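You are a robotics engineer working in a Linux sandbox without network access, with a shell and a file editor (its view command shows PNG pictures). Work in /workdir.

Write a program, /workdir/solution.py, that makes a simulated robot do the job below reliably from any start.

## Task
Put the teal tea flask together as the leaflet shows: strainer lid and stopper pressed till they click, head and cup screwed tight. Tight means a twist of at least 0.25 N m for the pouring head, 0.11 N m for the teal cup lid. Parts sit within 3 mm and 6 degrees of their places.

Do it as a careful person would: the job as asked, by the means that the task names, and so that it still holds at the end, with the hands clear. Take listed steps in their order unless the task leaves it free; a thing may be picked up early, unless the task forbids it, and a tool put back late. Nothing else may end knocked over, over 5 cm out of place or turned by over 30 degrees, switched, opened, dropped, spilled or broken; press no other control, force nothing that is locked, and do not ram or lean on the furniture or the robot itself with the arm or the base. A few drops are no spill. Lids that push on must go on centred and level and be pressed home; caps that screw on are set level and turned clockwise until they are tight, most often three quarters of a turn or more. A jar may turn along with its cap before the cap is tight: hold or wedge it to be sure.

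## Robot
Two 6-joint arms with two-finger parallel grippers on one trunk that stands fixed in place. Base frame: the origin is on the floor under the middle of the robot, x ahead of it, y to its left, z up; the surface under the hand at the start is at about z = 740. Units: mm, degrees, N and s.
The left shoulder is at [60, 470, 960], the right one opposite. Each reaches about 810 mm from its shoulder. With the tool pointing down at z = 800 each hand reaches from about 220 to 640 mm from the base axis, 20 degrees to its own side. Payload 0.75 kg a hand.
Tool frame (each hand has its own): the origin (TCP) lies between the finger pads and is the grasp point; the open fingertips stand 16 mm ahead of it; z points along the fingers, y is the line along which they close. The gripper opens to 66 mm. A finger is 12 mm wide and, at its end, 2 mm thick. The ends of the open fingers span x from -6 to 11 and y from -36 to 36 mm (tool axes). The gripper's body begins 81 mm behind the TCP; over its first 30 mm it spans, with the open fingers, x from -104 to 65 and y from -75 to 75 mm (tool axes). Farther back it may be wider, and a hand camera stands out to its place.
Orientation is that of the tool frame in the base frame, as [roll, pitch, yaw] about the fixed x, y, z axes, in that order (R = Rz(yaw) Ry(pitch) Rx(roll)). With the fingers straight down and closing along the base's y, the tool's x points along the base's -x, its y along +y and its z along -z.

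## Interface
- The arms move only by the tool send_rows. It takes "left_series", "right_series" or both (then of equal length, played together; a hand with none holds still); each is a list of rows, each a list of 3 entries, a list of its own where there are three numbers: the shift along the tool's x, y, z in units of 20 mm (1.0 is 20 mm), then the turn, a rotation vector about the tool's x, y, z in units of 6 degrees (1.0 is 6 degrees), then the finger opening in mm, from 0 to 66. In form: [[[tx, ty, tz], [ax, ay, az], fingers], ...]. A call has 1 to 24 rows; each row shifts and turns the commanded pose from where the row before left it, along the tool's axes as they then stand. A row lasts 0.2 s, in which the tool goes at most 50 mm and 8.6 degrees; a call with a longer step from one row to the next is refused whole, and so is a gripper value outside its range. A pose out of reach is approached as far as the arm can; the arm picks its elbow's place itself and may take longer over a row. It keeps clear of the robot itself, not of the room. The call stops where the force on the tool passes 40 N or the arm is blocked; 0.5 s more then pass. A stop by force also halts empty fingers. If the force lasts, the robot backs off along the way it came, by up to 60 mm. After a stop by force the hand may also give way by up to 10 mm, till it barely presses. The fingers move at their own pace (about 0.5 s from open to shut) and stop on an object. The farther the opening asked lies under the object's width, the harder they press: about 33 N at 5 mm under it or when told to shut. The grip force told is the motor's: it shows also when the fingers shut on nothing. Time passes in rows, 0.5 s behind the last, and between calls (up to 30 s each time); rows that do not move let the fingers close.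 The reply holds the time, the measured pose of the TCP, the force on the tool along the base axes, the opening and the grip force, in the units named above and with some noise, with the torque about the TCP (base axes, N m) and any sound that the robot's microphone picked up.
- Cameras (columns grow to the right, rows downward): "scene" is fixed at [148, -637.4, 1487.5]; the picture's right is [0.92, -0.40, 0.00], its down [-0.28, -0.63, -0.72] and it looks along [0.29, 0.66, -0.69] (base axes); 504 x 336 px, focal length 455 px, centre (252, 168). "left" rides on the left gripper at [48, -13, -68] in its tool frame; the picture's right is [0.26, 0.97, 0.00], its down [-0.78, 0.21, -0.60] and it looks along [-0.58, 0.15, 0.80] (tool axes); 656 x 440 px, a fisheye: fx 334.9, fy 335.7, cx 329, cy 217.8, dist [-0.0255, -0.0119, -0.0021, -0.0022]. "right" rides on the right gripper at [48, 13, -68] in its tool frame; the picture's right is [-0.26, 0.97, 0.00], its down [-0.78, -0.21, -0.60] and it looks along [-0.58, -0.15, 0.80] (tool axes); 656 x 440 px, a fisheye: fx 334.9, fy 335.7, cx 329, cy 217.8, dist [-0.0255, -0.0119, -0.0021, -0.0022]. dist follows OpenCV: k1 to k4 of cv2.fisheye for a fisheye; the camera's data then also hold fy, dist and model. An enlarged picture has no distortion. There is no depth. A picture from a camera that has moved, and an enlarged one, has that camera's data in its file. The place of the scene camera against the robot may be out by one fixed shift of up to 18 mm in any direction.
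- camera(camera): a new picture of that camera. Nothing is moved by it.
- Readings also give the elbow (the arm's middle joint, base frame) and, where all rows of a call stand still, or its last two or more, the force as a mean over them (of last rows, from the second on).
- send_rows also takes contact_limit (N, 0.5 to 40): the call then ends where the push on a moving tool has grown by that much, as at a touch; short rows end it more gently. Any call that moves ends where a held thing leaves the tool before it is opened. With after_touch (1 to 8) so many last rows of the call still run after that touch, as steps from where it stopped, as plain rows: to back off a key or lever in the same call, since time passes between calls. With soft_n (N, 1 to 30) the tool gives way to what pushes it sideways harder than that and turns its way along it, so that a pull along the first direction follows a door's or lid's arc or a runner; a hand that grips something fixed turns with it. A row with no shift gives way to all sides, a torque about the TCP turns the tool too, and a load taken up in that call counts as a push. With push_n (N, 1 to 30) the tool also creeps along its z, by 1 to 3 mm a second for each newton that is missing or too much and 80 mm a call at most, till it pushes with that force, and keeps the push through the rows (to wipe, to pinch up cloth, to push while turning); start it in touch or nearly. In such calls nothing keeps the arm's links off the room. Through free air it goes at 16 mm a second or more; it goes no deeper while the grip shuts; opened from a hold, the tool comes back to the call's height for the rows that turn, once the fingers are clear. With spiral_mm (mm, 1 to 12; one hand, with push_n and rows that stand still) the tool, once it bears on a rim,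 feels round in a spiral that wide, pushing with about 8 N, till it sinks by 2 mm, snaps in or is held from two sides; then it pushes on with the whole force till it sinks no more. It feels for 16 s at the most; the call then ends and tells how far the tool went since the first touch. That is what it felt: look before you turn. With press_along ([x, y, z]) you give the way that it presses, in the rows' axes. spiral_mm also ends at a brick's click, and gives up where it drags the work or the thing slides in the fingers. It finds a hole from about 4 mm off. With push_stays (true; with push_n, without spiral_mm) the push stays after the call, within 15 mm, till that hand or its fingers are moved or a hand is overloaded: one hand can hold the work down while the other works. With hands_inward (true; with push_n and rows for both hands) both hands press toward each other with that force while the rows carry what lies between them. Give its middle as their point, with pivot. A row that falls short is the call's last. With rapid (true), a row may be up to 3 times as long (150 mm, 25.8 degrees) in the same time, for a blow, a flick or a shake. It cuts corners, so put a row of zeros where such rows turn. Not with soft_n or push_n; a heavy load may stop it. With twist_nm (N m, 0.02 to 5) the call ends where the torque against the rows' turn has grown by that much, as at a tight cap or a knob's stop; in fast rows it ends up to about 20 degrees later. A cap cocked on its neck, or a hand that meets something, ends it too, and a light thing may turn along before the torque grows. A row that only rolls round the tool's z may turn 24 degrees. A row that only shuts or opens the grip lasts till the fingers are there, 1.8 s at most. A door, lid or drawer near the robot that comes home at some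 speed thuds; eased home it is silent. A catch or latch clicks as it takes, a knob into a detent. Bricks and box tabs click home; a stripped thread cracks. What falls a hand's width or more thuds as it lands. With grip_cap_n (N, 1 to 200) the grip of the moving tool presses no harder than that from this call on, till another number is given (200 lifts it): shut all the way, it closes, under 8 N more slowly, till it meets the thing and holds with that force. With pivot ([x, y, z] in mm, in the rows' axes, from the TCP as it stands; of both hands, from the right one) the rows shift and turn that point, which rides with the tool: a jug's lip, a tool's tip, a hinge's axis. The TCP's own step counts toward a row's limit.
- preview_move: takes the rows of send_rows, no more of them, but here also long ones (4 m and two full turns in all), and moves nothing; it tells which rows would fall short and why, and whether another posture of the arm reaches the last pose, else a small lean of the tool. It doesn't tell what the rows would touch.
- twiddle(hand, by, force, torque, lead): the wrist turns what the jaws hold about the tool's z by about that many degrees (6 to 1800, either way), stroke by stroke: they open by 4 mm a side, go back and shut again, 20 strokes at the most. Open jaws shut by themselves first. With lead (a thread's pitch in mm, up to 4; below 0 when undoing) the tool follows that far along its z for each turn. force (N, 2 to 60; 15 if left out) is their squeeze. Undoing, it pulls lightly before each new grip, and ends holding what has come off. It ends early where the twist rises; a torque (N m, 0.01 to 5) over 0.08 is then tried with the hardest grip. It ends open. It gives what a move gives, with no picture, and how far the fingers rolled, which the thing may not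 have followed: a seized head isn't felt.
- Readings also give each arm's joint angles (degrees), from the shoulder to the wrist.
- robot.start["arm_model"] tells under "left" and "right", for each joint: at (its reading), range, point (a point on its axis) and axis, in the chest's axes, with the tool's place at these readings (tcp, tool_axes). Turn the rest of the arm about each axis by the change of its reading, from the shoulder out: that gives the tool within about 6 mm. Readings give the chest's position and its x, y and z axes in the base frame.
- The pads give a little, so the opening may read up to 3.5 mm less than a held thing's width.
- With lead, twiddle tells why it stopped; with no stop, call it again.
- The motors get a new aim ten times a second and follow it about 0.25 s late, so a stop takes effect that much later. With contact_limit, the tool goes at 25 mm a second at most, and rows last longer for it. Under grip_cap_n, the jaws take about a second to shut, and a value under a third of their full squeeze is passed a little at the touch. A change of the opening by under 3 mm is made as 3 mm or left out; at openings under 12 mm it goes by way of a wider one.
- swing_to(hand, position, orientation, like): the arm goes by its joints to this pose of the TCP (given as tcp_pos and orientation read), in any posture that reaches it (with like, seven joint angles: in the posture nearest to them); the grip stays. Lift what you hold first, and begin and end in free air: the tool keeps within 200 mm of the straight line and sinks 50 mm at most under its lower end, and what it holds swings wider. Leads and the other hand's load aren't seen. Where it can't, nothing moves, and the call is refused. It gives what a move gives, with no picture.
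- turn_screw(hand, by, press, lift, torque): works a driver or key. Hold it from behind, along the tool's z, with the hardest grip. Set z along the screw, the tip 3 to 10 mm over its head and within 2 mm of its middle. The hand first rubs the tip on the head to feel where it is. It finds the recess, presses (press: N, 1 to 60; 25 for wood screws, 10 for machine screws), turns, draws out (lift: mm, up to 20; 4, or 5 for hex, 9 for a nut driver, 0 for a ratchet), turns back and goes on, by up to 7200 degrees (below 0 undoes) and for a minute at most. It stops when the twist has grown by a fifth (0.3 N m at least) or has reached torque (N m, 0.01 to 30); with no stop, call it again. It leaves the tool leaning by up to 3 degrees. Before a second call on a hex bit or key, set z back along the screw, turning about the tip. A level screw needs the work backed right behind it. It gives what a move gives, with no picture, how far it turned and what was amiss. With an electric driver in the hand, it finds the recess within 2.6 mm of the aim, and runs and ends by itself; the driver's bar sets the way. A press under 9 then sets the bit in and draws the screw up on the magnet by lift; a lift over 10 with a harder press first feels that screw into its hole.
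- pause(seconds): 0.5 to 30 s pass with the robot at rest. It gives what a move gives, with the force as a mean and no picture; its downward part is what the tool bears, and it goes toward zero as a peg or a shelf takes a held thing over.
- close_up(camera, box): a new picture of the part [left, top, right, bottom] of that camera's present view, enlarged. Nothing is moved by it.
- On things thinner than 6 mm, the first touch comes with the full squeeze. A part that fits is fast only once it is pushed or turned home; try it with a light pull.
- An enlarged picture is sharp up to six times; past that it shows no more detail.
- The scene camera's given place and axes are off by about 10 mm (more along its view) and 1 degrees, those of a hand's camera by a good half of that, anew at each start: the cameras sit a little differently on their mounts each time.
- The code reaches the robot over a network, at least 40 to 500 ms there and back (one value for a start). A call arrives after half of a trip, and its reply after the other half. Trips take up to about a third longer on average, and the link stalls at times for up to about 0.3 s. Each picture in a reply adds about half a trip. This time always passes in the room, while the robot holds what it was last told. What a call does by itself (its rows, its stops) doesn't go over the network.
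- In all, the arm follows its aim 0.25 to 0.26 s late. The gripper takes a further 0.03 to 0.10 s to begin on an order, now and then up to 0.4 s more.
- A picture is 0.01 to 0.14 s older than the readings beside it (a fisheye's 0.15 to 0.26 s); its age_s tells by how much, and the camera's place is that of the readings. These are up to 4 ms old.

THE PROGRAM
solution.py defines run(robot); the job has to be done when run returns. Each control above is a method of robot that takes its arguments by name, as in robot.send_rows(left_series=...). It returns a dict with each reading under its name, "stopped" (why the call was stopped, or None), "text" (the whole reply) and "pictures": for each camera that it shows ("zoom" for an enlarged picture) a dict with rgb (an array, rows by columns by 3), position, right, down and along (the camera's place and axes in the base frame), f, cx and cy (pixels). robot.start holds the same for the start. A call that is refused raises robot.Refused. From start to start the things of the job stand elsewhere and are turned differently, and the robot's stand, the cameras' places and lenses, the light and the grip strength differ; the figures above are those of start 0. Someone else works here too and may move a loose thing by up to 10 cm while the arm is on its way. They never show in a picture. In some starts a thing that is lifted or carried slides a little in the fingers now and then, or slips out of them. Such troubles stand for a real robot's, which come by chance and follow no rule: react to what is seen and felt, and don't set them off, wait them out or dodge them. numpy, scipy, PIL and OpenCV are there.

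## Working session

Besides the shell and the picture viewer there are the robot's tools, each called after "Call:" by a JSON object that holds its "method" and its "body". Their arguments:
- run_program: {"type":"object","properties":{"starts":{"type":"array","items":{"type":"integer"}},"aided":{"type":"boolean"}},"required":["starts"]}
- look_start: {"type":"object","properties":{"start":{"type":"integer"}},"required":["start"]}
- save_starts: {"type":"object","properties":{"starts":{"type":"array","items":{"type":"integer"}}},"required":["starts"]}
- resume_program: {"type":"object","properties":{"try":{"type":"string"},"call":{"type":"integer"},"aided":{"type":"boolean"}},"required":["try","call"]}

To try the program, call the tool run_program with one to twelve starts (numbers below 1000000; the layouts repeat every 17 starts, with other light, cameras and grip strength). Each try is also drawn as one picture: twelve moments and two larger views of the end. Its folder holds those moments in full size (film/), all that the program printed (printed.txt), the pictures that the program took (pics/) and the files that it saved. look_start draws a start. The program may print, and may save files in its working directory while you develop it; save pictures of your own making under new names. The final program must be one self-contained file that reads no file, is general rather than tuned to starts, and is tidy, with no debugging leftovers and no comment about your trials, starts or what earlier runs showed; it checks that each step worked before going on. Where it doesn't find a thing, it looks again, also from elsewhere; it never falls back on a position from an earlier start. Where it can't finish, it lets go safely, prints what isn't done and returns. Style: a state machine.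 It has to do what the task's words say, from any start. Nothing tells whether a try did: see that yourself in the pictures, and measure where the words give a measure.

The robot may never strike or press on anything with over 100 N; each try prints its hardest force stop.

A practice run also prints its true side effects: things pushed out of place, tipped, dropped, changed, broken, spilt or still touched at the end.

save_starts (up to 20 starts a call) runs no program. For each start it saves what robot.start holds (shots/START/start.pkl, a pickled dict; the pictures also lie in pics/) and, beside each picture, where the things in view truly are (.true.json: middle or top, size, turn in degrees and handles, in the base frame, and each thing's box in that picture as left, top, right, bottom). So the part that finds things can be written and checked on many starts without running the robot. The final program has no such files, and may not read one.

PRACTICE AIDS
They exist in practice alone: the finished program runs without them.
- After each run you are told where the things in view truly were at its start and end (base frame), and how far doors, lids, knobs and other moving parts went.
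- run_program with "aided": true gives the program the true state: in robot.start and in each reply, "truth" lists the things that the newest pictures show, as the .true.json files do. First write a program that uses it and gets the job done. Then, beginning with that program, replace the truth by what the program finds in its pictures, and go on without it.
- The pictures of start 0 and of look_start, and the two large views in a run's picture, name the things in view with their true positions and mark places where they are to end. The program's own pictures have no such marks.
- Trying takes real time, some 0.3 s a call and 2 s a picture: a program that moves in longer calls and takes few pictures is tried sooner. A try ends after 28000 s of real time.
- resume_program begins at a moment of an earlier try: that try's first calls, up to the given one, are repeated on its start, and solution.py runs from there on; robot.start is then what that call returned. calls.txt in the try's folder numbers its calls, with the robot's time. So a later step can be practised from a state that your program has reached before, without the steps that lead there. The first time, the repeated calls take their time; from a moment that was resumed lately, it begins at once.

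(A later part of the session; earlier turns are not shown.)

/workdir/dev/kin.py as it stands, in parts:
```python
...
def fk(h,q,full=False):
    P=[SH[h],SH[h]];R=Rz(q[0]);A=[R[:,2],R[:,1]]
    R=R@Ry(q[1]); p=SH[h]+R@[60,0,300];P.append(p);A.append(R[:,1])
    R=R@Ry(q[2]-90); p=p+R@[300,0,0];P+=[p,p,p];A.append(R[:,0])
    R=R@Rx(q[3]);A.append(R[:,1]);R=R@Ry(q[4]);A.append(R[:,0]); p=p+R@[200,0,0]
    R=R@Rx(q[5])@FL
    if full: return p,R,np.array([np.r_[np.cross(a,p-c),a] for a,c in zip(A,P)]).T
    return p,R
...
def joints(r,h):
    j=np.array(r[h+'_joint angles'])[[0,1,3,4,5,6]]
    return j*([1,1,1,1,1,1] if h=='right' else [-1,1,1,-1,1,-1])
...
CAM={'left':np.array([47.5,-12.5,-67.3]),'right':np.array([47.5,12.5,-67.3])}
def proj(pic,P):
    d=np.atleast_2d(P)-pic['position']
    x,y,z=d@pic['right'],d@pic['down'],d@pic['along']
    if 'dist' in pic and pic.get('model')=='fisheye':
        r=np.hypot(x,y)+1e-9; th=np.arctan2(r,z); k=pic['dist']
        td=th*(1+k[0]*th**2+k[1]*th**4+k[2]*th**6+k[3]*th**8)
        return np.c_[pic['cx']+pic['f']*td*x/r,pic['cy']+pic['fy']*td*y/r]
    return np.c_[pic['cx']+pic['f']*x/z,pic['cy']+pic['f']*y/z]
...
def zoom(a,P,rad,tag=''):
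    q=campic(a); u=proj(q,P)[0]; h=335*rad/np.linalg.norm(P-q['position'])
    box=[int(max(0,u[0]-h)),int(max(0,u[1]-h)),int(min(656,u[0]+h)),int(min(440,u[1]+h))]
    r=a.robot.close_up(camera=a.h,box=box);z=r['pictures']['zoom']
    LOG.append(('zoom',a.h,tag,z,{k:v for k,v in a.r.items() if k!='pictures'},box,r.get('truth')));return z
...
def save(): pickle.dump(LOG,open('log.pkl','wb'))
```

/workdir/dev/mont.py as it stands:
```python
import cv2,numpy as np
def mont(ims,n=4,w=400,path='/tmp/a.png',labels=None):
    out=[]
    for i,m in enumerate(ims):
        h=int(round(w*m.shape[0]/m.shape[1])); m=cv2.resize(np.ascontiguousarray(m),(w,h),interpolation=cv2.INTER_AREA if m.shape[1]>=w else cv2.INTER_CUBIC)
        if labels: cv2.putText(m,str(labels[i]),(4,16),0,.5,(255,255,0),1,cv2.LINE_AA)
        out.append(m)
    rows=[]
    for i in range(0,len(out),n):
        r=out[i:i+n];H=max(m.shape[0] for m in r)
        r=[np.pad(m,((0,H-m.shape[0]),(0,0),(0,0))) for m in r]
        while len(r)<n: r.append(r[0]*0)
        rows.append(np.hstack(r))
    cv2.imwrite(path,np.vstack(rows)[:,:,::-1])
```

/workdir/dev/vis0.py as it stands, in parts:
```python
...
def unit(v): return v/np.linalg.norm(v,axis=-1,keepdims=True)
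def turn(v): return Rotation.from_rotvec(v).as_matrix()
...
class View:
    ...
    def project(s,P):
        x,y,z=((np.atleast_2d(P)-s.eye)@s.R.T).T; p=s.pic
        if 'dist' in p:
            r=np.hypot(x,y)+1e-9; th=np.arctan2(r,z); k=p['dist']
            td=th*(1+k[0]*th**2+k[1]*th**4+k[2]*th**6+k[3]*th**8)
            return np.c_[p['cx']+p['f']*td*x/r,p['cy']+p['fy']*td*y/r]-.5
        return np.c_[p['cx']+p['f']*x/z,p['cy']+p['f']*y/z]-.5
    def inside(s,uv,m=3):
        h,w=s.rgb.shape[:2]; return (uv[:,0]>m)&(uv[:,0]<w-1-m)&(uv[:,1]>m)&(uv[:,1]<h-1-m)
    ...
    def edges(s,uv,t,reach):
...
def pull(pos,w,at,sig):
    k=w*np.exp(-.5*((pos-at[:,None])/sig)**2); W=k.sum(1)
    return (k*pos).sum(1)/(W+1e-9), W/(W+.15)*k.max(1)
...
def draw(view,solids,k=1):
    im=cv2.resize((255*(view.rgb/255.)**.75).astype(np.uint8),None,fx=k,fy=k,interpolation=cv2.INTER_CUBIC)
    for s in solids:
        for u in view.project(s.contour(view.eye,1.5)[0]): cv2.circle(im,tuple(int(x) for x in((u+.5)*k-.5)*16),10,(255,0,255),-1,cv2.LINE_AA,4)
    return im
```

View /tmp/a.png

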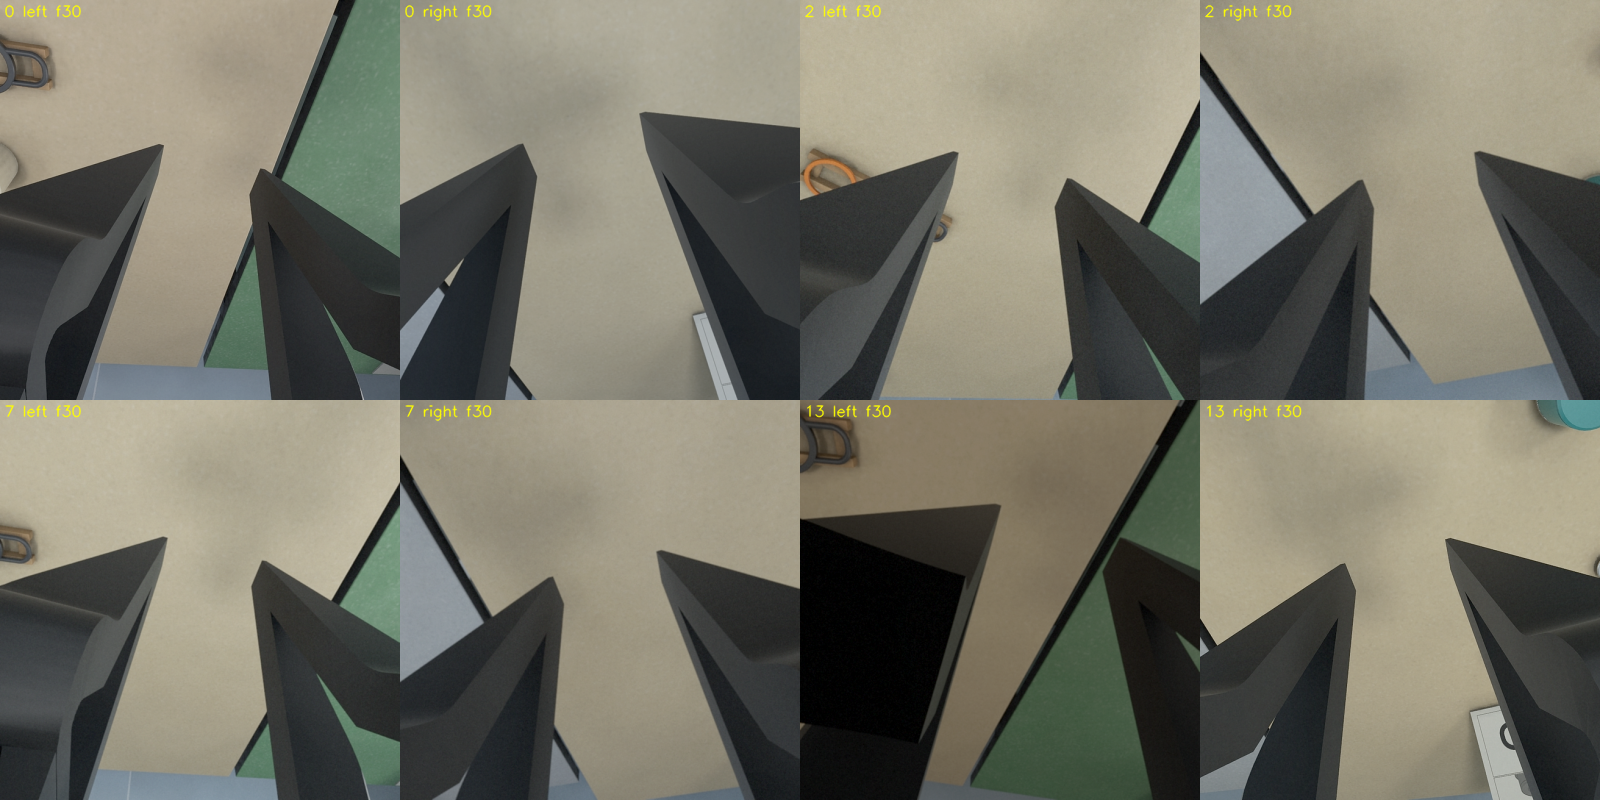

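```bash
cd /workdir; ls runs/002_start0/pics runs/003_start0/pics runs/004_start0/pics | head -80; cat runs/003_start0/printed.txt | head -30
```

```text
runs/002_start0/pics:
000_left.json
000_left.png
000_right.json
000_right.png
000_scene.json
000_scene.png
001_zoom.json
001_zoom.png
002_zoom.json
002_zoom.png
003_zoom.json
003_zoom.png
004_zoom.json
004_zoom.png
005_zoom.json
005_zoom.png
006_zoom.json
006_zoom.png
007_zoom.json
007_zoom.png
008_zoom.json
008_zoom.png

runs/003_start0/pics:
000_left.json
000_left.png
000_right.json
000_right.png
000_scene.json
000_scene.png
037_left.json
037_left.png
038_zoom.json
038_zoom.png

runs/004_start0/pics:
000_left.json
000_left.png
000_right.json
000_right.png
000_scene.json
000_scene.png
005_zoom.json
005_zoom.png
008_zoom.json
008_zoom.png
012_zoom.json
012_zoom.png
016_zoom.json
016_zoom.png
019_zoom.json
019_zoom.png
023_zoom.json
023_zoom.png
027_zoom.json
027_zoom.png
030_zoom.json
030_zoom.png
034_zoom.json
034_zoom.png
038_zoom.json
038_zoom.png
041_zoom.json
041_zoom.png
045_zoom.json
045_zoom.png
049_zoom.json
049_zoom.png
052_zoom.json
052_zoom.png
056_zoom.json
056_zoom.png
059_zoom.json
059_zoom.png
063_zoom.json
063_zoom.png
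068_zoom.json
068_zoom.png
072_zoom.json
left t 1.0 cmd [ 318.5  155.5 1058. ] err [ 0.  -0.1  0.1] rot [0. 0. 0.] F [-0.9, -0.4, -0.6] T [-0.06, -0.07, -0.02] w 66.0 0.1 None [] real 0.7
t: 1.0
left_tcp_pos: [318.5, 155.4, 1058.1]
left_orientation: [179.4, -0.5, 179.9]
left_contact_force: [-0.9, -0.4, -0.6]
left_mean force: [-0.88, 1.1, -1.98]
left_torque: [-0.06, -0.07, -0.02]
left_gripper_width: 66.0
left_grasp_force: 0.1
left_joint angles: [50.6, 9.8, 0.0, 77.8, 0.0, 93.1, 50.5]
left_elbow: [129.8, 385.1, 1245.0]
right_tcp_pos: [263.8, -119.7, 1072.3]
right_orientation: [-179.5, -0.3, -179.9]
right_contact_force: [-2.2, -3.9, -2.8]
right_mean force: [-2.23, -3.36, -3.15]
right_torque: [0.15, -0.14, 0.0]
right_gripper_width: 66.0
right_grasp_force: 0.0
right_joint angles: [59.8, 9.6, 0.0, 75.4, 0.0, 95.6, 59.7]
right_elbow: [115.0, -375.8, 1246.1]
left joints allow a turn about the tool's z of: [220.0, -120.0]
chest position: [0.1, -0.1, 960.1]
chest axes: [[1.0, 0.0, 0.0], [0.0, 1.0, 0.0], [0.0, 0.0, 1.0]]
dict_keys(['stopped', 'text', 't', 'left_tcp_pos', 'left_orientation', 'left_contact_force', 'left_mean force', 'left_torque', 'left_gripper_width', 'left_grasp_force', 'left_joint angles', 'left_elbow', 'right_tcp_pos', 'right_orientation', 'right_contact_force', 'right_mean force', 'right_torque', 'right_gripper_width', 'right_grasp_force', 'right_joint angles', 'right_elbow', "left joints allow a turn about the tool's z of", 'chest position', 'chest axes', 'pictures'])
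left t 2.5 cmd [330. 200. 950.] err [-0.7 -2.  -3.6] rot [0.6 0.8 0.1] F [4.5, -4.0, -0.3] T [0.01, 0.12, 0.06] w 66.0 0.0 None [] real 0.8
left t 3.8 cmd [330. 200. 950.] err [-1.2 -1.3 -5.6] rot [0.6 0.8 0.1] F [4.4, -5.2, 0.7] T [0.08, 0.14, 0.0] w 66.0 0.1 None [] real 0.7
left t 6.8 cmd [330. 200. 950.] err [-1.3 -0.9 -5.6] rot [0.6 0.8 0.1] F [4.5, -4.5, -1.5] T [0.07, 0.11, 0.0] w 66.0 0.0 None [] real 0.0
left t 7.9 cmd [331. 200. 950.] err [-2.  -0.5 -5.5] rot [ 0.6  0.8 -0. ] F [3.1, -4.0, -1.6] T [0.05, 0.06, 0.01] w 66.0 0.1 None [] real 0.7
left t 9.1 cmd [332. 200. 950.] err [-2.7  0.  -5.4] rot [ 0.6  0.8 -0. ] F [0.2, -1.7, -2.7] T [0.03, 0.0, 0.02] w 66.0 0.0 None [] real 0.6
left t 10.3 cmd [333. 200. 950.] err [-3.5  0.1 -5.2] rot [0.6 0.8 0.1] F [-2.5, 1.4, -1.4] T [-0.07, -0.04, 0.02] w 66.0 0.1 None [] real 0.6
```

```bash
cd /workdir; python3 - <<'E'
import sys,cv2,glob; sys.path.insert(0,'dev')
from mont import mont
fs=sorted(glob.glob('runs/002_start0/pics/*zoom.png'))+['runs/003_start0/pics/038_zoom.png']
mont([cv2.imread(f)[:,:,::-1] for f in fs],3,560)
E
```

```text
(no output)
```

View /tmp/a.png

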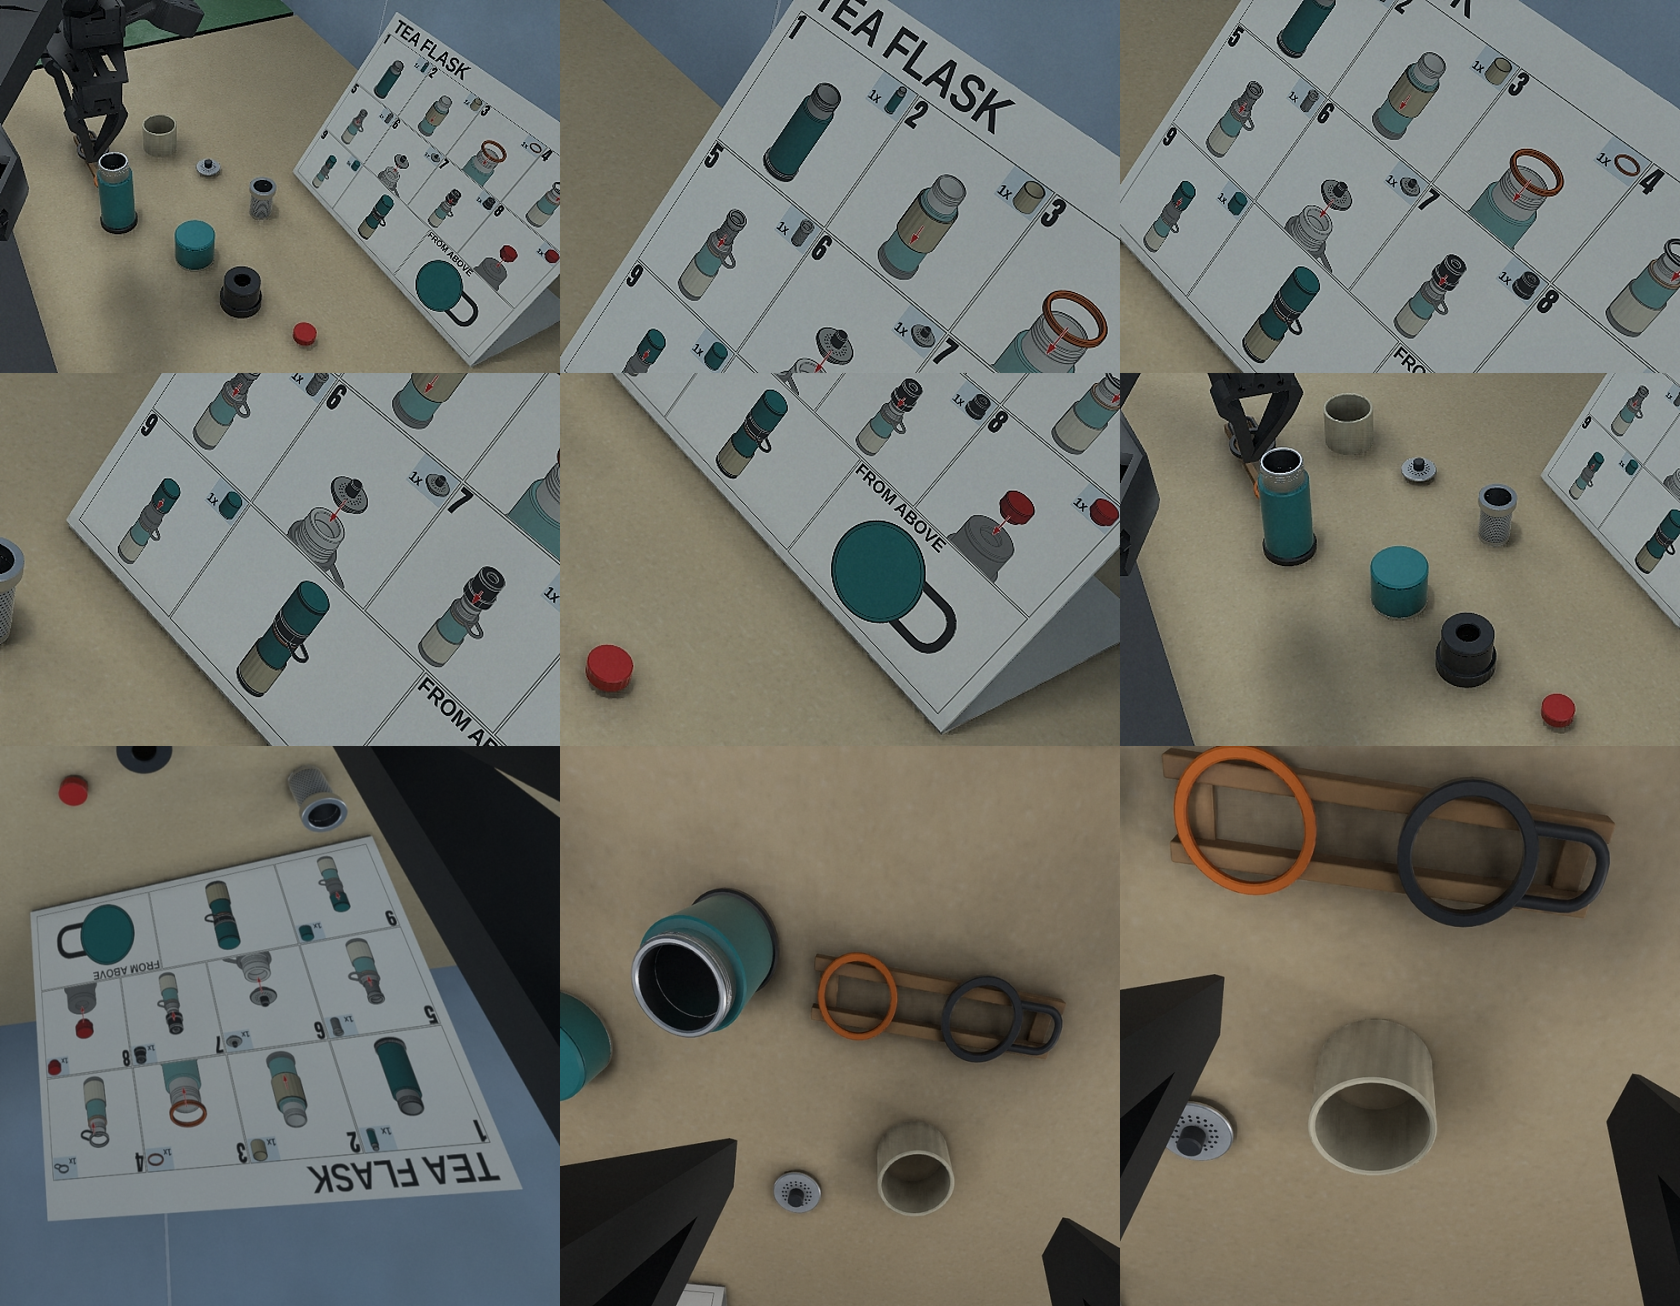

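```bash
cd /workdir; python3 - <<'E'
import sys,pickle,cv2,numpy as np; sys.path.insert(0,'/workdir/dev')
from mont import mont
ims=[];lab=[]
L=pickle.load(open(f'/workdir/runs/007_start7/log.pkl','rb'))
for e in L:
    if e[0]=='zoom' and e[2] in('f30','f66'):
        im=(255*(e[3]['rgb']/255.)**.6).astype('uint8').copy()
        for k in range(0,656,50):
            cv2.line(im,(k,0),(k,8),(255,0,0)); cv2.line(im,(0,k),(8,k),(255,0,0))
        ims.append(im); lab.append(f'{e[1]} {e[2]}'); print(e[1],e[2],{k:v for k,v in e[3].items() if k!='rgb'},e[4][e[1]+'_gripper_width'])
mont(ims,2,656,labels=lab)
E
```

```text
left f30 {'position': array([ 234.4,  386.5, 1082.9]), 'right': array([-0.2549,  0.9669,  0.0123]), 'down': array([0.7909, 0.2011, 0.578 ]), 'along': array([ 0.5564,  0.1571, -0.816 ]), 'f': 547.7, 'cx': 325.5, 'cy': 344.6, 'age_s': 0.221} 30.1
left f66 {'position': array([ 234.2,  387.3, 1083. ]), 'right': array([-0.2542,  0.9671,  0.0153]), 'down': array([0.7893, 0.1982, 0.5812]), 'along': array([ 0.5589,  0.1597, -0.8137]), 'f': 547.7, 'cx': 325.5, 'cy': 344.6, 'age_s': 0.206} 66.1
right f30 {'position': array([ 234.3, -386.3, 1083.4]), 'right': array([ 0.2561,  0.9666, -0.008 ]), 'down': array([ 0.7875, -0.2038,  0.5816]), 'along': array([ 0.5605, -0.1553, -0.8134]), 'f': 547.7, 'cx': 325.5, 'cy': 344.6, 'age_s': 0.221} 30.1
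right f66 {'position': array([ 234.2, -386.5, 1083.5]), 'right': array([ 0.2566,  0.9664, -0.0081]), 'down': array([ 0.7874, -0.2042,  0.5816]), 'along': array([ 0.5604, -0.1556, -0.8134]), 'f': 547.7, 'cx': 325.5, 'cy': 344.6, 'age_s': 0.213} 66.1
```

View /tmp/a.png

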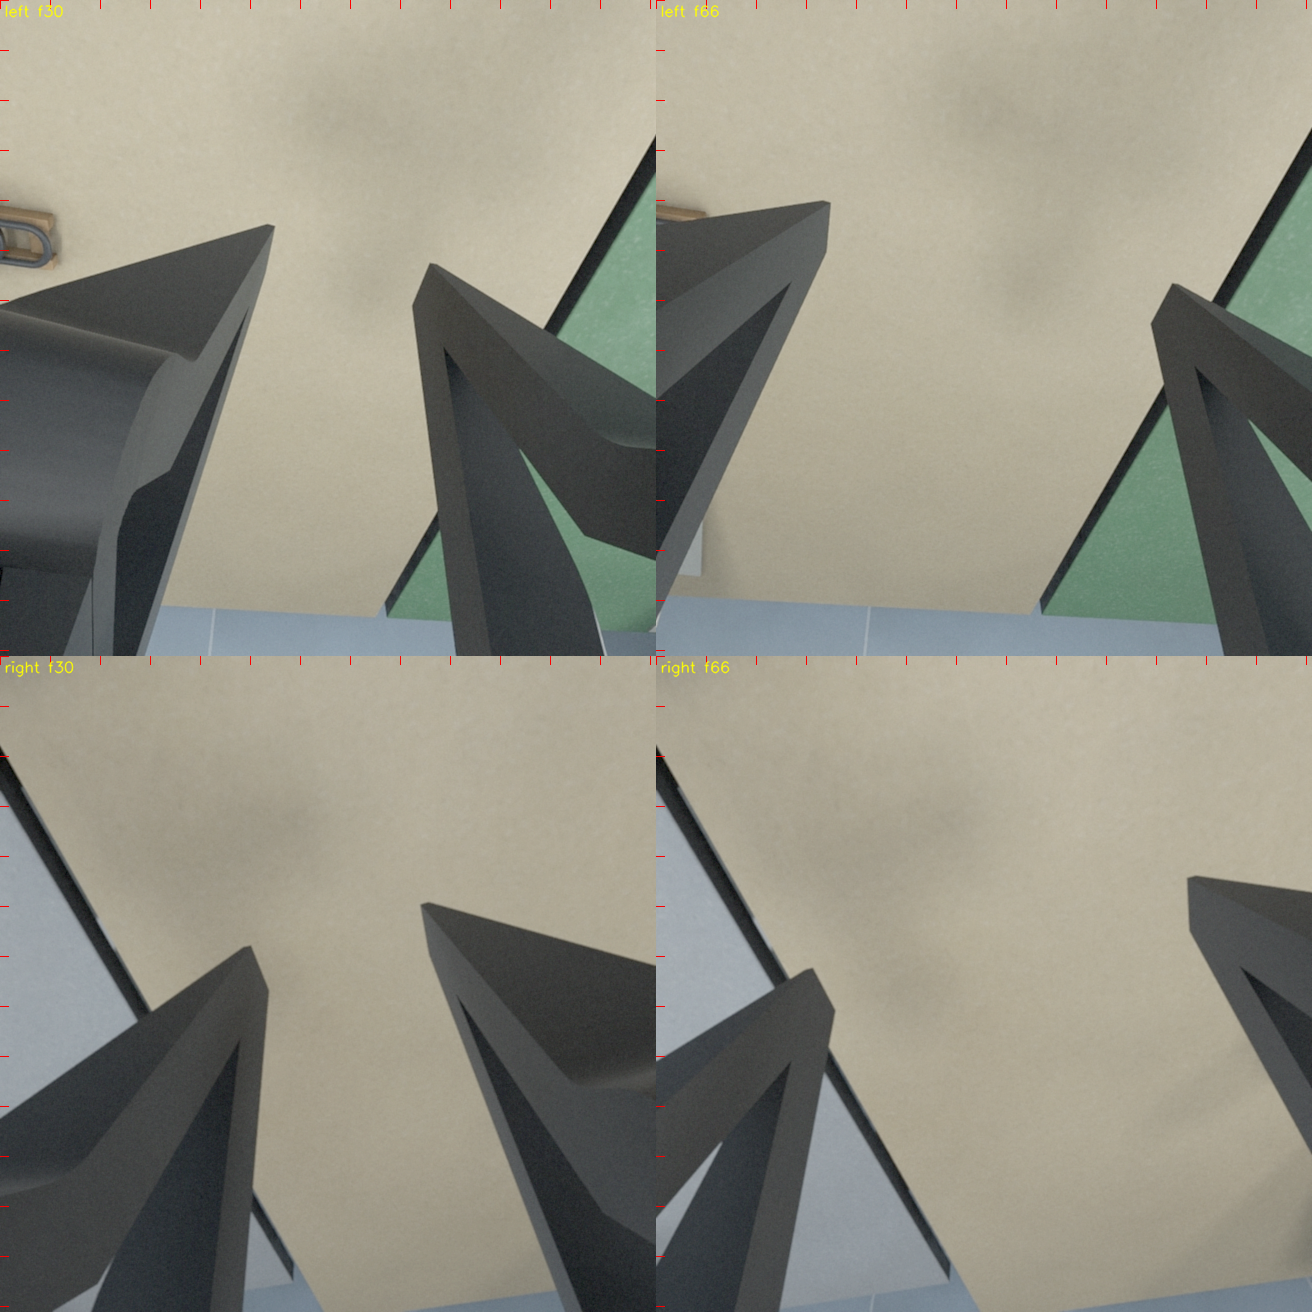

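```bash
cd /workdir; cat > dev/fing0.py <<'E'
import sys,pickle,cv2,numpy as np; sys.path.insert(0,'/workdir/dev')
from vis0 import *; from kin import *
from scipy.optimize import least_squares
AX={h:np.array([[.2565*s,.9665,0],[-.7755,.2058*s,-.597],[-.577,.153*s,.802]]) for h,s in(('left',1),('right',-1))}
def toolpic(pic,h,d=np.zeros(6)):
    q=dict(pic); R=AX[h]@turn(d[3:]).T; q['position']=CAM[h]+d[:3]; q['right'],q['down'],q['along']=R; return q
def pts(m,s,w):
    A,A2,B,E2,E3,C,E4=m.reshape(-1,3); return np.array([[p[0],s*(w/2+p[1]),p[2]] for p in(A,A2,B,E2,E3,C,E4)])
m0=np.array([[6,0,16],[6,1.5,16],[-6,0,16],[-15,2,-40],[15,20,-30],[0,0,0],[15,2,-30]],float).ravel()
ann={('left',30):[[(274,226),(269,224),(264,274),(138,655),(30,297),(247,308),(195,361)],[(430,263),(436,264),(412,306),(457,655),(655,397),(444,347),(600,435)]],
('left',66):[[(174,203),(168,201),(171,251),(0,595),(0,225),(135,282),(0,316)],[(517,283),(522,284),(495,324),(568,655),(655,357),(540,366),(655,394)]],
('right',30):[[(251,290),(245,291),(269,335),(243,655),(0,462),(240,384),(80,510)],[(421,248),(428,246),(429,298),(583,655),(655,309),(458,340),(575,425)]],
('right',66):[[(157,312),(151,313),(179,354),(124,655),(0,404),(135,405),(0,472)],[(531,222),(539,220),(533,274),(655,498),(655,237),(584,311),(655,273)]]}
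pic0=dict(f=547.7,cx=325.5,cy=344.6)
def res(x):
    m=x[:21]; r=[]
    for (h,w),a in ann.items():
        d=np.r_[x[21:24] if h=='left' else x[24:27],0,0,0]; q=toolpic(pic0,h,d)
        for s,aa in zip((-1,1),a):
            u=proj(q,pts(m,s,w)); aa=np.array(aa,float)+.5
            for i in(0,1,2,5): r+=list(u[i]-aa[i])
            for i,j in((2,3),(1,4),(0,6)):
                t=unit(u[j]-u[i]); r.append(t[0]*(aa[j]-u[i])[1]-t[1]*(aa[j]-u[i])[0])
    M=m.reshape(-1,3)
    r+=list(x[21:]/6)+[(M[0,2]-16)*5,(M[0,0]+M[2,0])*5,(M[3,2]+40)*5,(M[4,2]+30)*5,(M[6,2]+30)*5]
    return np.array(r)
if __name__=='__main__':
    o=least_squares(res,np.r_[m0,np.zeros(6)]); print(o.x.reshape(-1,3).round(2),np.std(o.fun)); np.save('dev/fm0.npy',o.x[:21])
E
python3 dev/fing0.py; python3 - <<'E'
import pickle,numpy as np
L=pickle.load(open('/workdir/runs/007_start7/log.pkl','rb'))
import sys; sys.path.insert(0,'/workdir/dev')
from kin import *
for h in('left','right'):
  A=[]
  for e in L:
    if e[0]=='zoom' and e[1]==h:
        p,R=fk(h,joints(e[4],h)); z=e[3]
        A.append(np.r_[R.T@(z['position']-p),R.T@z['right'],R.T@z['down'],R.T@z['along']])
  print(np.mean(A,0).round(4),np.std(A,0).round(4))
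E
```

```text
[[  4.94   0.5   16.01]
 [  5.08   1.52  15.8 ]
 [ -4.94   0.19  15.46]
 [-25.24   6.66 -40.  ]
 [ 15.79  19.44 -30.  ]
 [ -1.11   2.13  -2.68]
 [ 14.07   5.25 -30.  ]
 [  1.5   -5.1  -11.07]
 [  2.34  -2.36  -0.71]] 2.450139859010638
[ 4.83319e+01 -1.21285e+01 -6.74863e+01  2.56100e-01  9.66600e-01
  1.00000e-04 -7.75500e-01  2.05500e-01 -5.97000e-01 -5.77100e-01
  1.52800e-01  8.02300e-01] [6.148e-01 8.411e-01 3.228e-01 3.000e-04 1.000e-04 8.000e-04 3.000e-04
 4.000e-04 5.000e-04 5.000e-04 7.000e-04 4.000e-04]
[ 4.80380e+01  1.21746e+01 -6.75768e+01 -2.57200e-01  9.66400e-01
 -4.00000e-04 -7.75100e-01 -2.06600e-01 -5.97100e-01 -5.77000e-01
 -1.53300e-01  8.02200e-01] [4.518e-01 2.988e-01 5.006e-01 9.000e-04 2.000e-04 6.000e-04 6.000e-04
 7.000e-04 8.000e-04 8.000e-04 7.000e-04 6.000e-04]
```

```bash
cd /workdir; cat > /tmp/t.py <<'E'
import sys; sys.path.insert(0,'/workdir/dev')
from fing0 import *
import fing0
np.set_printoptions(linewidth=200,suppress=True)
def res(x,sep,rot,scale):
    r=[]
    for (h,w),a in ann.items():
        d=x[42:48].copy() if h=='left' else x[48:54].copy(); d[3:]*=rot; q=toolpic(pic0,h,d)
        for s,aa in zip((-1,1),a):
            m=x[:21]+(x[21:42]*s*sep)
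            u=proj(q,pts(m,s,w*(1+scale*x[54]))); aa=np.array(aa,float)+.5
            for i in(0,1,2,5): r+=list(u[i]-aa[i])
            for i,j in((2,3),(1,4),(0,6)):
                t=unit(u[j]-u[i]); r.append(t[0]*(aa[j]-u[i])[1]-t[1]*(aa[j]-u[i])[0])
    M=x[:21].reshape(-1,3)
    r+=list(x[42:54]/np.tile([6,6,6,.02,.02,.02],2))+[(M[0,2]-16)*5,(M[0,0]+M[2,0])*5,(M[3,2]+40)*5,(M[4,2]+30)*5,(M[6,2]+30)*5]+list(x[21:42]/2)+[x[54]]
    return np.array(r)
for a in((0,0,0),(0,1,0),(1,0,0),(1,1,0),(1,1,1),(0,1,1)):
    o=least_squares(res,np.r_[m0,np.zeros(34)],args=a); print(a,np.std(o.fun[:88]).round(2)); print(o.x[:21].round(1),'\n',o.x[21:42].round(1),'\n',o.x[42:].round(3))
    if a==(0,1,0): print(o.fun[:88].reshape(8,11).round(1))
E
python3 /tmp/t.py
```

```text
(0, 0, 0) 2.59
[  4.9   0.5  16.    5.1   1.5  15.8  -4.9   0.2  15.5 -25.2   6.7 -40.   15.8  19.4 -30.   -1.1   2.1  -2.7  14.1   5.2 -30. ] 
 [-0. -0. -0.  0. -0.  0.  0. -0. -0. -0. -0.  0. -0.  0.  0.  0. -0.  0.  0. -0. -0.] 
 [  1.503  -5.105 -11.065   0.      0.      0.      2.337  -2.36   -0.706   0.      0.      0.      0.   ]
(0, 1, 0) 1.9
[  4.8   0.3  16.    5.    1.2  15.6  -4.8  -0.1  15.2 -26.6   7.  -40.   15.4  20.3 -30.   -1.3   2.   -2.3  13.6   5.6 -30. ] 
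 [ 0. -0.  0.  0.  0. -0. -0.  0. -0.  0. -0. -0.  0.  0. -0. -0.  0.  0. -0. -0. -0.] 
 [ 1.405 -5.872 -8.94  -0.014 -0.01   0.001  1.335 -1.78  -0.484 -0.001  0.008  0.01   0.   ]
[[-0.2 -0.2 -0.4  0.6  1.4 -0.9  1.6 -1.3 -3.5  0.1  0.5]
 [ 0.7 -0.1  0.1  0.2 -0.1 -0.4  0.4  0.9  1.8  1.1 -1.4]
 [-0.4 -0.9 -0.3 -0.3 -1.1  1.  -0.6  0.7  4.  -0.1 -1.4]
 [-0.5  0.2 -0.1  0.5 -0.6 -0.2 -0.9  1.8 -0.5  0.7 -0. ]
 [-0.7 -0.5 -0.4 -0.   0.5 -0.5  0.4  0.1 -0.7  1.2  2.6]
 [ 0.6 -0.2 -0.6  0.4  0.   0.  -0.4 -2.6 -4.4  0.1  2.3]
 [ 0.   0.2  0.2  0.7  1.   0.9  0.9  1.6  1.6  2.1 -8.2]
 [ 0.3 -1.  -1.  -0.5  0.3  0.2  0.9 -1.   6.4  2.2 -9.4]]
(1, 0, 0) 2.0
[  4.8   0.4  16.    5.1   1.4  15.6  -4.8   0.   15.2 -25.8   6.9 -40.   15.8  19.5 -30.   -1.1   2.   -2.6  14.    5.2 -30. ] 
 [ 0.6 -0.3 -0.5  0.4 -0.3 -0.4  0.5 -0.4 -0.6 -1.   0.7  0.5 -0.8  1.7  0.5  0.6 -0.4 -0.6  0.5 -0.1  0.1] 
 [  1.305  -5.013 -10.866   0.     -0.      0.      2.104  -2.334  -0.325   0.      0.      0.      0.   ]
(1, 1, 0) 1.63
[  4.7   0.3  16.    5.    1.3  15.6  -4.8  -0.2  15.1 -26.2   6.9 -40.   15.6  19.8 -30.   -1.2   1.9  -2.5  13.8   5.4 -30. ] 
 [-0.2 -0.1  0.5 -0.5 -0.1  0.7 -0.2 -0.4  0.2 -1.4  0.5  0.6 -0.5  0.7  0.2 -0.3 -0.2  0.2  0.3  0.1  0.1] 
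 [ 1.782 -4.342 -9.119 -0.    -0.012  0.011  1.194 -0.723 -0.733  0.01   0.01   0.019  0.   ]
(1, 1, 1) 1.63
[  4.5   0.3  16.    4.7   1.2  15.6  -4.5  -0.1  15.1 -25.9   6.9 -40.   15.3  19.7 -30.   -1.1   1.8  -1.5  13.5   5.4 -30. ] 
 [-0.2 -0.1  0.5 -0.5 -0.1  0.6 -0.2 -0.4  0.2 -1.4  0.5  0.6 -0.5  0.7  0.2 -0.3 -0.2  0.2  0.3  0.1  0.1] 
 [-0.884 -3.408 -4.106  0.    -0.013  0.011 -1.444 -1.379  3.826  0.01   0.01   0.019 -0.055]
(0, 1, 1) 1.9
[  4.5   0.3  16.    4.7   1.2  15.6  -4.5  -0.1  15.2 -26.3   7.  -40.   15.1  20.2 -30.   -1.2   1.9  -1.3  13.3   5.5 -30. ] 
 [ 0.  0.  0.  0. -0. -0.  0.  0. -0. -0.  0. -0. -0. -0.  0. -0. -0.  0. -0. -0.  0.] 
 [-1.145 -4.89  -4.114 -0.014 -0.01   0.001 -1.217 -2.353  3.9   -0.001  0.008  0.01  -0.053]
```

```bash
cd /workdir; cat > dev/fing1.py <<'E'
import sys,pickle,cv2,numpy as np,time; sys.path.insert(0,'/workdir/dev')
from fing0 import *
np.set_printoptions(linewidth=200,suppress=True)
# A,A2,B,E2,E3,C,E4,C1,C2
M0=np.array([[4.8,.3,16],[5,1.3,15.7],[-4.8,0,15.3],[-26.2,6.9,-40],[15.6,19.8,-30],[-1.2,1.9,-2.5],[13.8,5.4,-30]])
SEG=[(0,2,.1,.9,14,1),(2,3,.02,.8,30,1),(1,4,.03,.8,26,-1)]
def wire(M,w):
    P,T,K=[],[],[]
    for s in(-1,1):
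        Q=pts(M.ravel(),s,w)
        for k,(i,j,a,b,n,sg) in enumerate(SEG):
            u=np.linspace(a,b,n); P.append(Q[i]+u[:,None]*(Q[j]-Q[i])); T.append(np.tile(unit(Q[j]-Q[i])*sg*s,(n,1))); K.append(np.c_[0*u+s,0*u+k,u])
    return np.vstack(P),np.vstack(T),np.vstack(K)
def coarse(items,h,M):
    g=np.arange(-21,21.1,1.5); D=np.stack(np.meshgrid(g,g,g,indexing='ij'),-1).reshape(-1,3); S=0
    for pic,w in items:
        v=View(toolpic(pic,h)); P,T,K=wire(M,w); P,T=P[::2],T[::2]
        grey=cv2.GaussianBlur(np.log(v.rgb.astype(np.float32).sum(2)+30),(0,0),v.f/130)
        gx,gy=[cv2.Sobel(grey,cv2.CV_32F,*a)/8*v.f/130 for a in((1,0),(0,1))]; m=np.hypot(gx,gy)
        X=(P[None]-D[:,None]).reshape(-1,3); uv=v.project(X); t=unit(v.project(X+np.tile(T,(len(D),1))*.1)-uv); ok=v.inside(uv); ij=np.where(ok[:,None],uv.round(),0).astype(int)
        c=(gx[ij[:,1],ij[:,0]]*t[:,1]-gy[ij[:,1],ij[:,0]]*t[:,0]); mm=m[ij[:,1],ij[:,0]]
        S=S+(ok*np.maximum(c/(mm+1e-6),0)**8*mm/(mm+.1)).reshape(len(D),-1).mean(1)
    return D[S.argmax()],S.max()/len(items)
def meas(pic,h,w,d,M,reach):
    v=View(toolpic(pic,h,d)); P,T,K=wire(M,w); uv=v.project(P); ok=v.inside(uv,5); P,T,K,uv=P[ok],T[ok],K[ok],uv[ok]
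    t=unit(v.project(P+.05*T)-uv); pos,wt,n=v.edges(uv,t,reach)
    D=[np.tile(-e,(len(P),1)) for e in np.eye(3)]+[-np.cross(e,P-v.eye) for e in np.eye(3)]
    J=np.array([((v.project(P+1e-3*x)-uv)*n).sum(1)*1e3 for x in D]).T
    return K,uv,n,J,pos,wt
def fine(items,h,d,M):
    for reach,sig in((10,4),(6,2),(4,1),(3,.7)):
        ms=[meas(p,h,w,d,M,reach) for p,w in items]; J,pos,wt=[np.vstack([m[i] for m in ms]) for i in(3,4,5)]; e=np.zeros(6); pr=np.diag(1/np.array([8,8,8,.008,.008,.008])**2)
        for _ in range(5):
            r,k=pull(pos,wt,J@e,sig); e=np.linalg.solve((J.T*k)@J/sig**2/10+pr,(J.T*k)@r/sig**2/10-pr@d)
        d=d+e
    r,k=pull(pos,wt,J@e,1.5); return d,(k>.15).mean(),np.sqrt((k*(r-J@e)**2).sum()/k.sum())
def sets():
    S={}
    for st in(0,2,7,13):
        for e in pickle.load(open(f'/workdir/runs/007_start{st}/log.pkl','rb')):
            if e[0] in('zoom',) and e[2] in('f30','f66'): S.setdefault((st,e[1]),[]).append((e[3],float(e[2][1:])))
    return S
if __name__=='__main__':
    S=sets(); M=M0.copy(); D={}
    for k,it in S.items():
        t=time.time(); d,s=coarse(it,k[1],M); D[k]=np.r_[d,0,0,0]; print(k,d,s,time.time()-t)
    for rnd in range(3):
        obs=[]
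        for k,it in S.items():
            D[k],sc,rms=fine(it,k[1],D[k],M); print(k,D[k][:3].round(1),np.degrees(D[k][3:]).round(2),round(sc,2),round(rms,2))
            for p,w in it:
                K,uv,n,J,pos,wt=meas(p,k[1],w,D[k],M,5); r,kk=pull(pos,wt,np.zeros(len(K)),2.); ok=kk>.15
                obs.append((k,p,w,K[ok],(uv+r[:,None]*n)[ok]))
        keys=list(S)
        def res(x):
            Mm=x[:21].reshape(-1,3); r=[]
            for k,p,w,K,uv in obs:
                i=keys.index(k); q=toolpic({a:p[a] for a in('f','cx','cy')},k[1],x[21+6*i:27+6*i])
                for s in(-1,1):
                    u=proj(q,pts(Mm.ravel(),s,w))-.5
                    for kk,(a,b,*_) in enumerate(SEG):
                        m=(K[:,0]==s)&(K[:,1]==kk); t=unit(u[b]-u[a]); e=uv[m]-u[a]; r.append(t[0]*e[:,1]-t[1]*e[:,0])
            n=sum(len(a) for a in r); res.n=n
            r.append((x[21:].reshape(-1,6)/[6,6,6,.01,.01,.01]).ravel()); r.append((x[:21]-M0.ravel())*[1,1,3, .3,.3,3, 1,1,1, .1,.1,5, .1,.1,5, 1,1,1, 1,1,1]); r.append([(Mm[0,0]+Mm[2,0])*20])
            return np.concatenate(r)
        o=least_squares(res,np.r_[M.ravel(),np.concatenate([D[k] for k in keys])],loss='soft_l1'); M=o.x[:21].reshape(-1,3); print(M.round(2),np.std(o.fun[:res.n]))
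        for i,k in enumerate(keys): D[k]=o.x[21+6*i:27+6*i]
    pickle.dump((M,D),open('dev/fm1.pkl','wb'))
    from mont import mont
    ims=[]
    for k,it in S.items():
        p,w=it[0]; v=View(toolpic(p,k[1],D[k])); im=draw(v,[])
        for u in v.project(wire(M,w)[0]): cv2.circle(im,tuple(int(x*16) for x in u),20,(255,0,255),-1,cv2.LINE_AA,4)
        ims.append(im)
    mont(ims,4,400)
E
python3 dev/fing1.py
```

```text
(0, 'left') [ 21.    1.5 -16.5] 0.1061432423375494 1.2802605628967285
(0, 'right') [21.  16.5 21. ] 0.061629928045736776 0.9579966068267822
(2, 'left') [16.5 -6.  19.5] 0.07895971865460681 0.9929995536804199
(2, 'right') [-15.   -6.   13.5] 0.07553118076039347 0.8903441429138184
(7, 'left') [-18.   -3.   10.5] 0.09610838933029817 1.0823287963867188
(7, 'right') [-15.  -3.  15.] 0.08144917520708626 0.8839478492736816
(13, 'left') [15.  -9.   1.5] 0.1169446900333971 1.1276867389678955
(13, 'right') [-21.   0.   3.] 0.05991439137343226 0.9515676498413086
(0, 'left') [ 19.9   0.8 -16.3] [-0.31 -0.07  0.14] 0.24 0.8
(0, 'right') [19.5 15.6 21.3] [-0.09  0.12 -0.01] 0.19 0.46
(2, 'left') [15.6 -6.1 19.4] [ 0.03  0.11 -0.02] 0.17 1.0
(2, 'right') [-13.7  -5.4  10.1] [-0.11 -0.03  0.02] 0.17 0.81
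(7, 'left') [-17.4  -3.3  10.4] [ 0.04 -0.01  0.05] 0.14 0.7
(7, 'right') [-13.4  -2.4  14.1] [-0.06 -0.02  0.04] 0.11 0.65
(13, 'left') [12.4 -9.6  1.7] [ 0.03  0.04 -0.03] 0.15 0.95
(13, 'right') [-20.3   0.3  -0.6] [ 0.02 -0.08  0.  ] 0.07 0.9
[[  4.84   0.06  15.89]
 [  5.33   1.29  15.7 ]
 [ -4.84   0.08  15.68]
 [-25.61   6.7  -40.  ]
 [ 15.79  19.78 -30.  ]
 [ -1.2    1.9   -2.5 ]
 [ 13.8    5.4  -30.  ]] 0.932658271695002
(0, 'left') [ 17.   -0.2 -10.4] [-0.33 -0.07  0.12] 0.21 0.81
(0, 'right') [19.6 15.5 21.4] [-0.13  0.13 -0.02] 0.19 0.43
(2, 'left') [15.4 -6.  19.5] [ 0.09  0.12 -0.01] 0.16 1.08
(2, 'right') [-12.7  -5.    8.6] [ 0.12 -0.07 -0.07] 0.24 0.81
(7, 'left') [-16.6  -4.    9.6] [ 0.06 -0.01  0.05] 0.14 0.65
(7, 'right') [-11.4  -1.5  12.6] [-0.13 -0.02  0.09] 0.22 0.78
(13, 'left') [ 11.8 -10.8   0.2] [-0.24  0.04  0.07] 0.23 0.51
(13, 'right') [-19.7   0.2  -2.1] [-0.01 -0.08  0.05] 0.05 0.81
[[  4.84   0.21  15.91]
 [  5.16   1.65  15.7 ]
 [ -4.84   0.18  15.59]
 [-25.64   6.63 -40.  ]
 [ 16.05  18.77 -30.  ]
 [ -1.2    1.9   -2.5 ]
 [ 13.8    5.4  -30.  ]] 0.9254613088962526
(0, 'left') [14.  -1.1 -4.1] [-0.32 -0.06  0.13] 0.19 0.72
(0, 'right') [19.8 15.6 21.2] [-0.1   0.14 -0.02] 0.2 0.45
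(2, 'left') [15.3 -6.2 18.8] [ 0.12  0.11 -0.03] 0.14 0.98
(2, 'right') [-12.2  -5.    8.5] [ 0.19 -0.03 -0.02] 0.25 0.7
(7, 'left') [-15.8  -5.    8.1] [ 0.01 -0.04  0.03] 0.22 0.83
(7, 'right') [-11.2  -1.4  12.5] [-0.07 -0.03  0.07] 0.22 0.79
(13, 'left') [ 10.5 -10.9  -0.3] [-0.11  0.02 -0.  ] 0.24 0.55
(13, 'right') [-19.4   0.3  -2.4] [ 0.01 -0.1   0.01] 0.05 0.89
[[  4.84   0.22  15.9 ]
 [  5.22   1.65  15.7 ]
 [ -4.84   0.28  15.65]
 [-25.36   6.43 -40.  ]
 [ 15.98  18.64 -30.  ]
 [ -1.2    1.9   -2.5 ]
 [ 13.8    5.4  -30.  ]] 0.868952218382391
```

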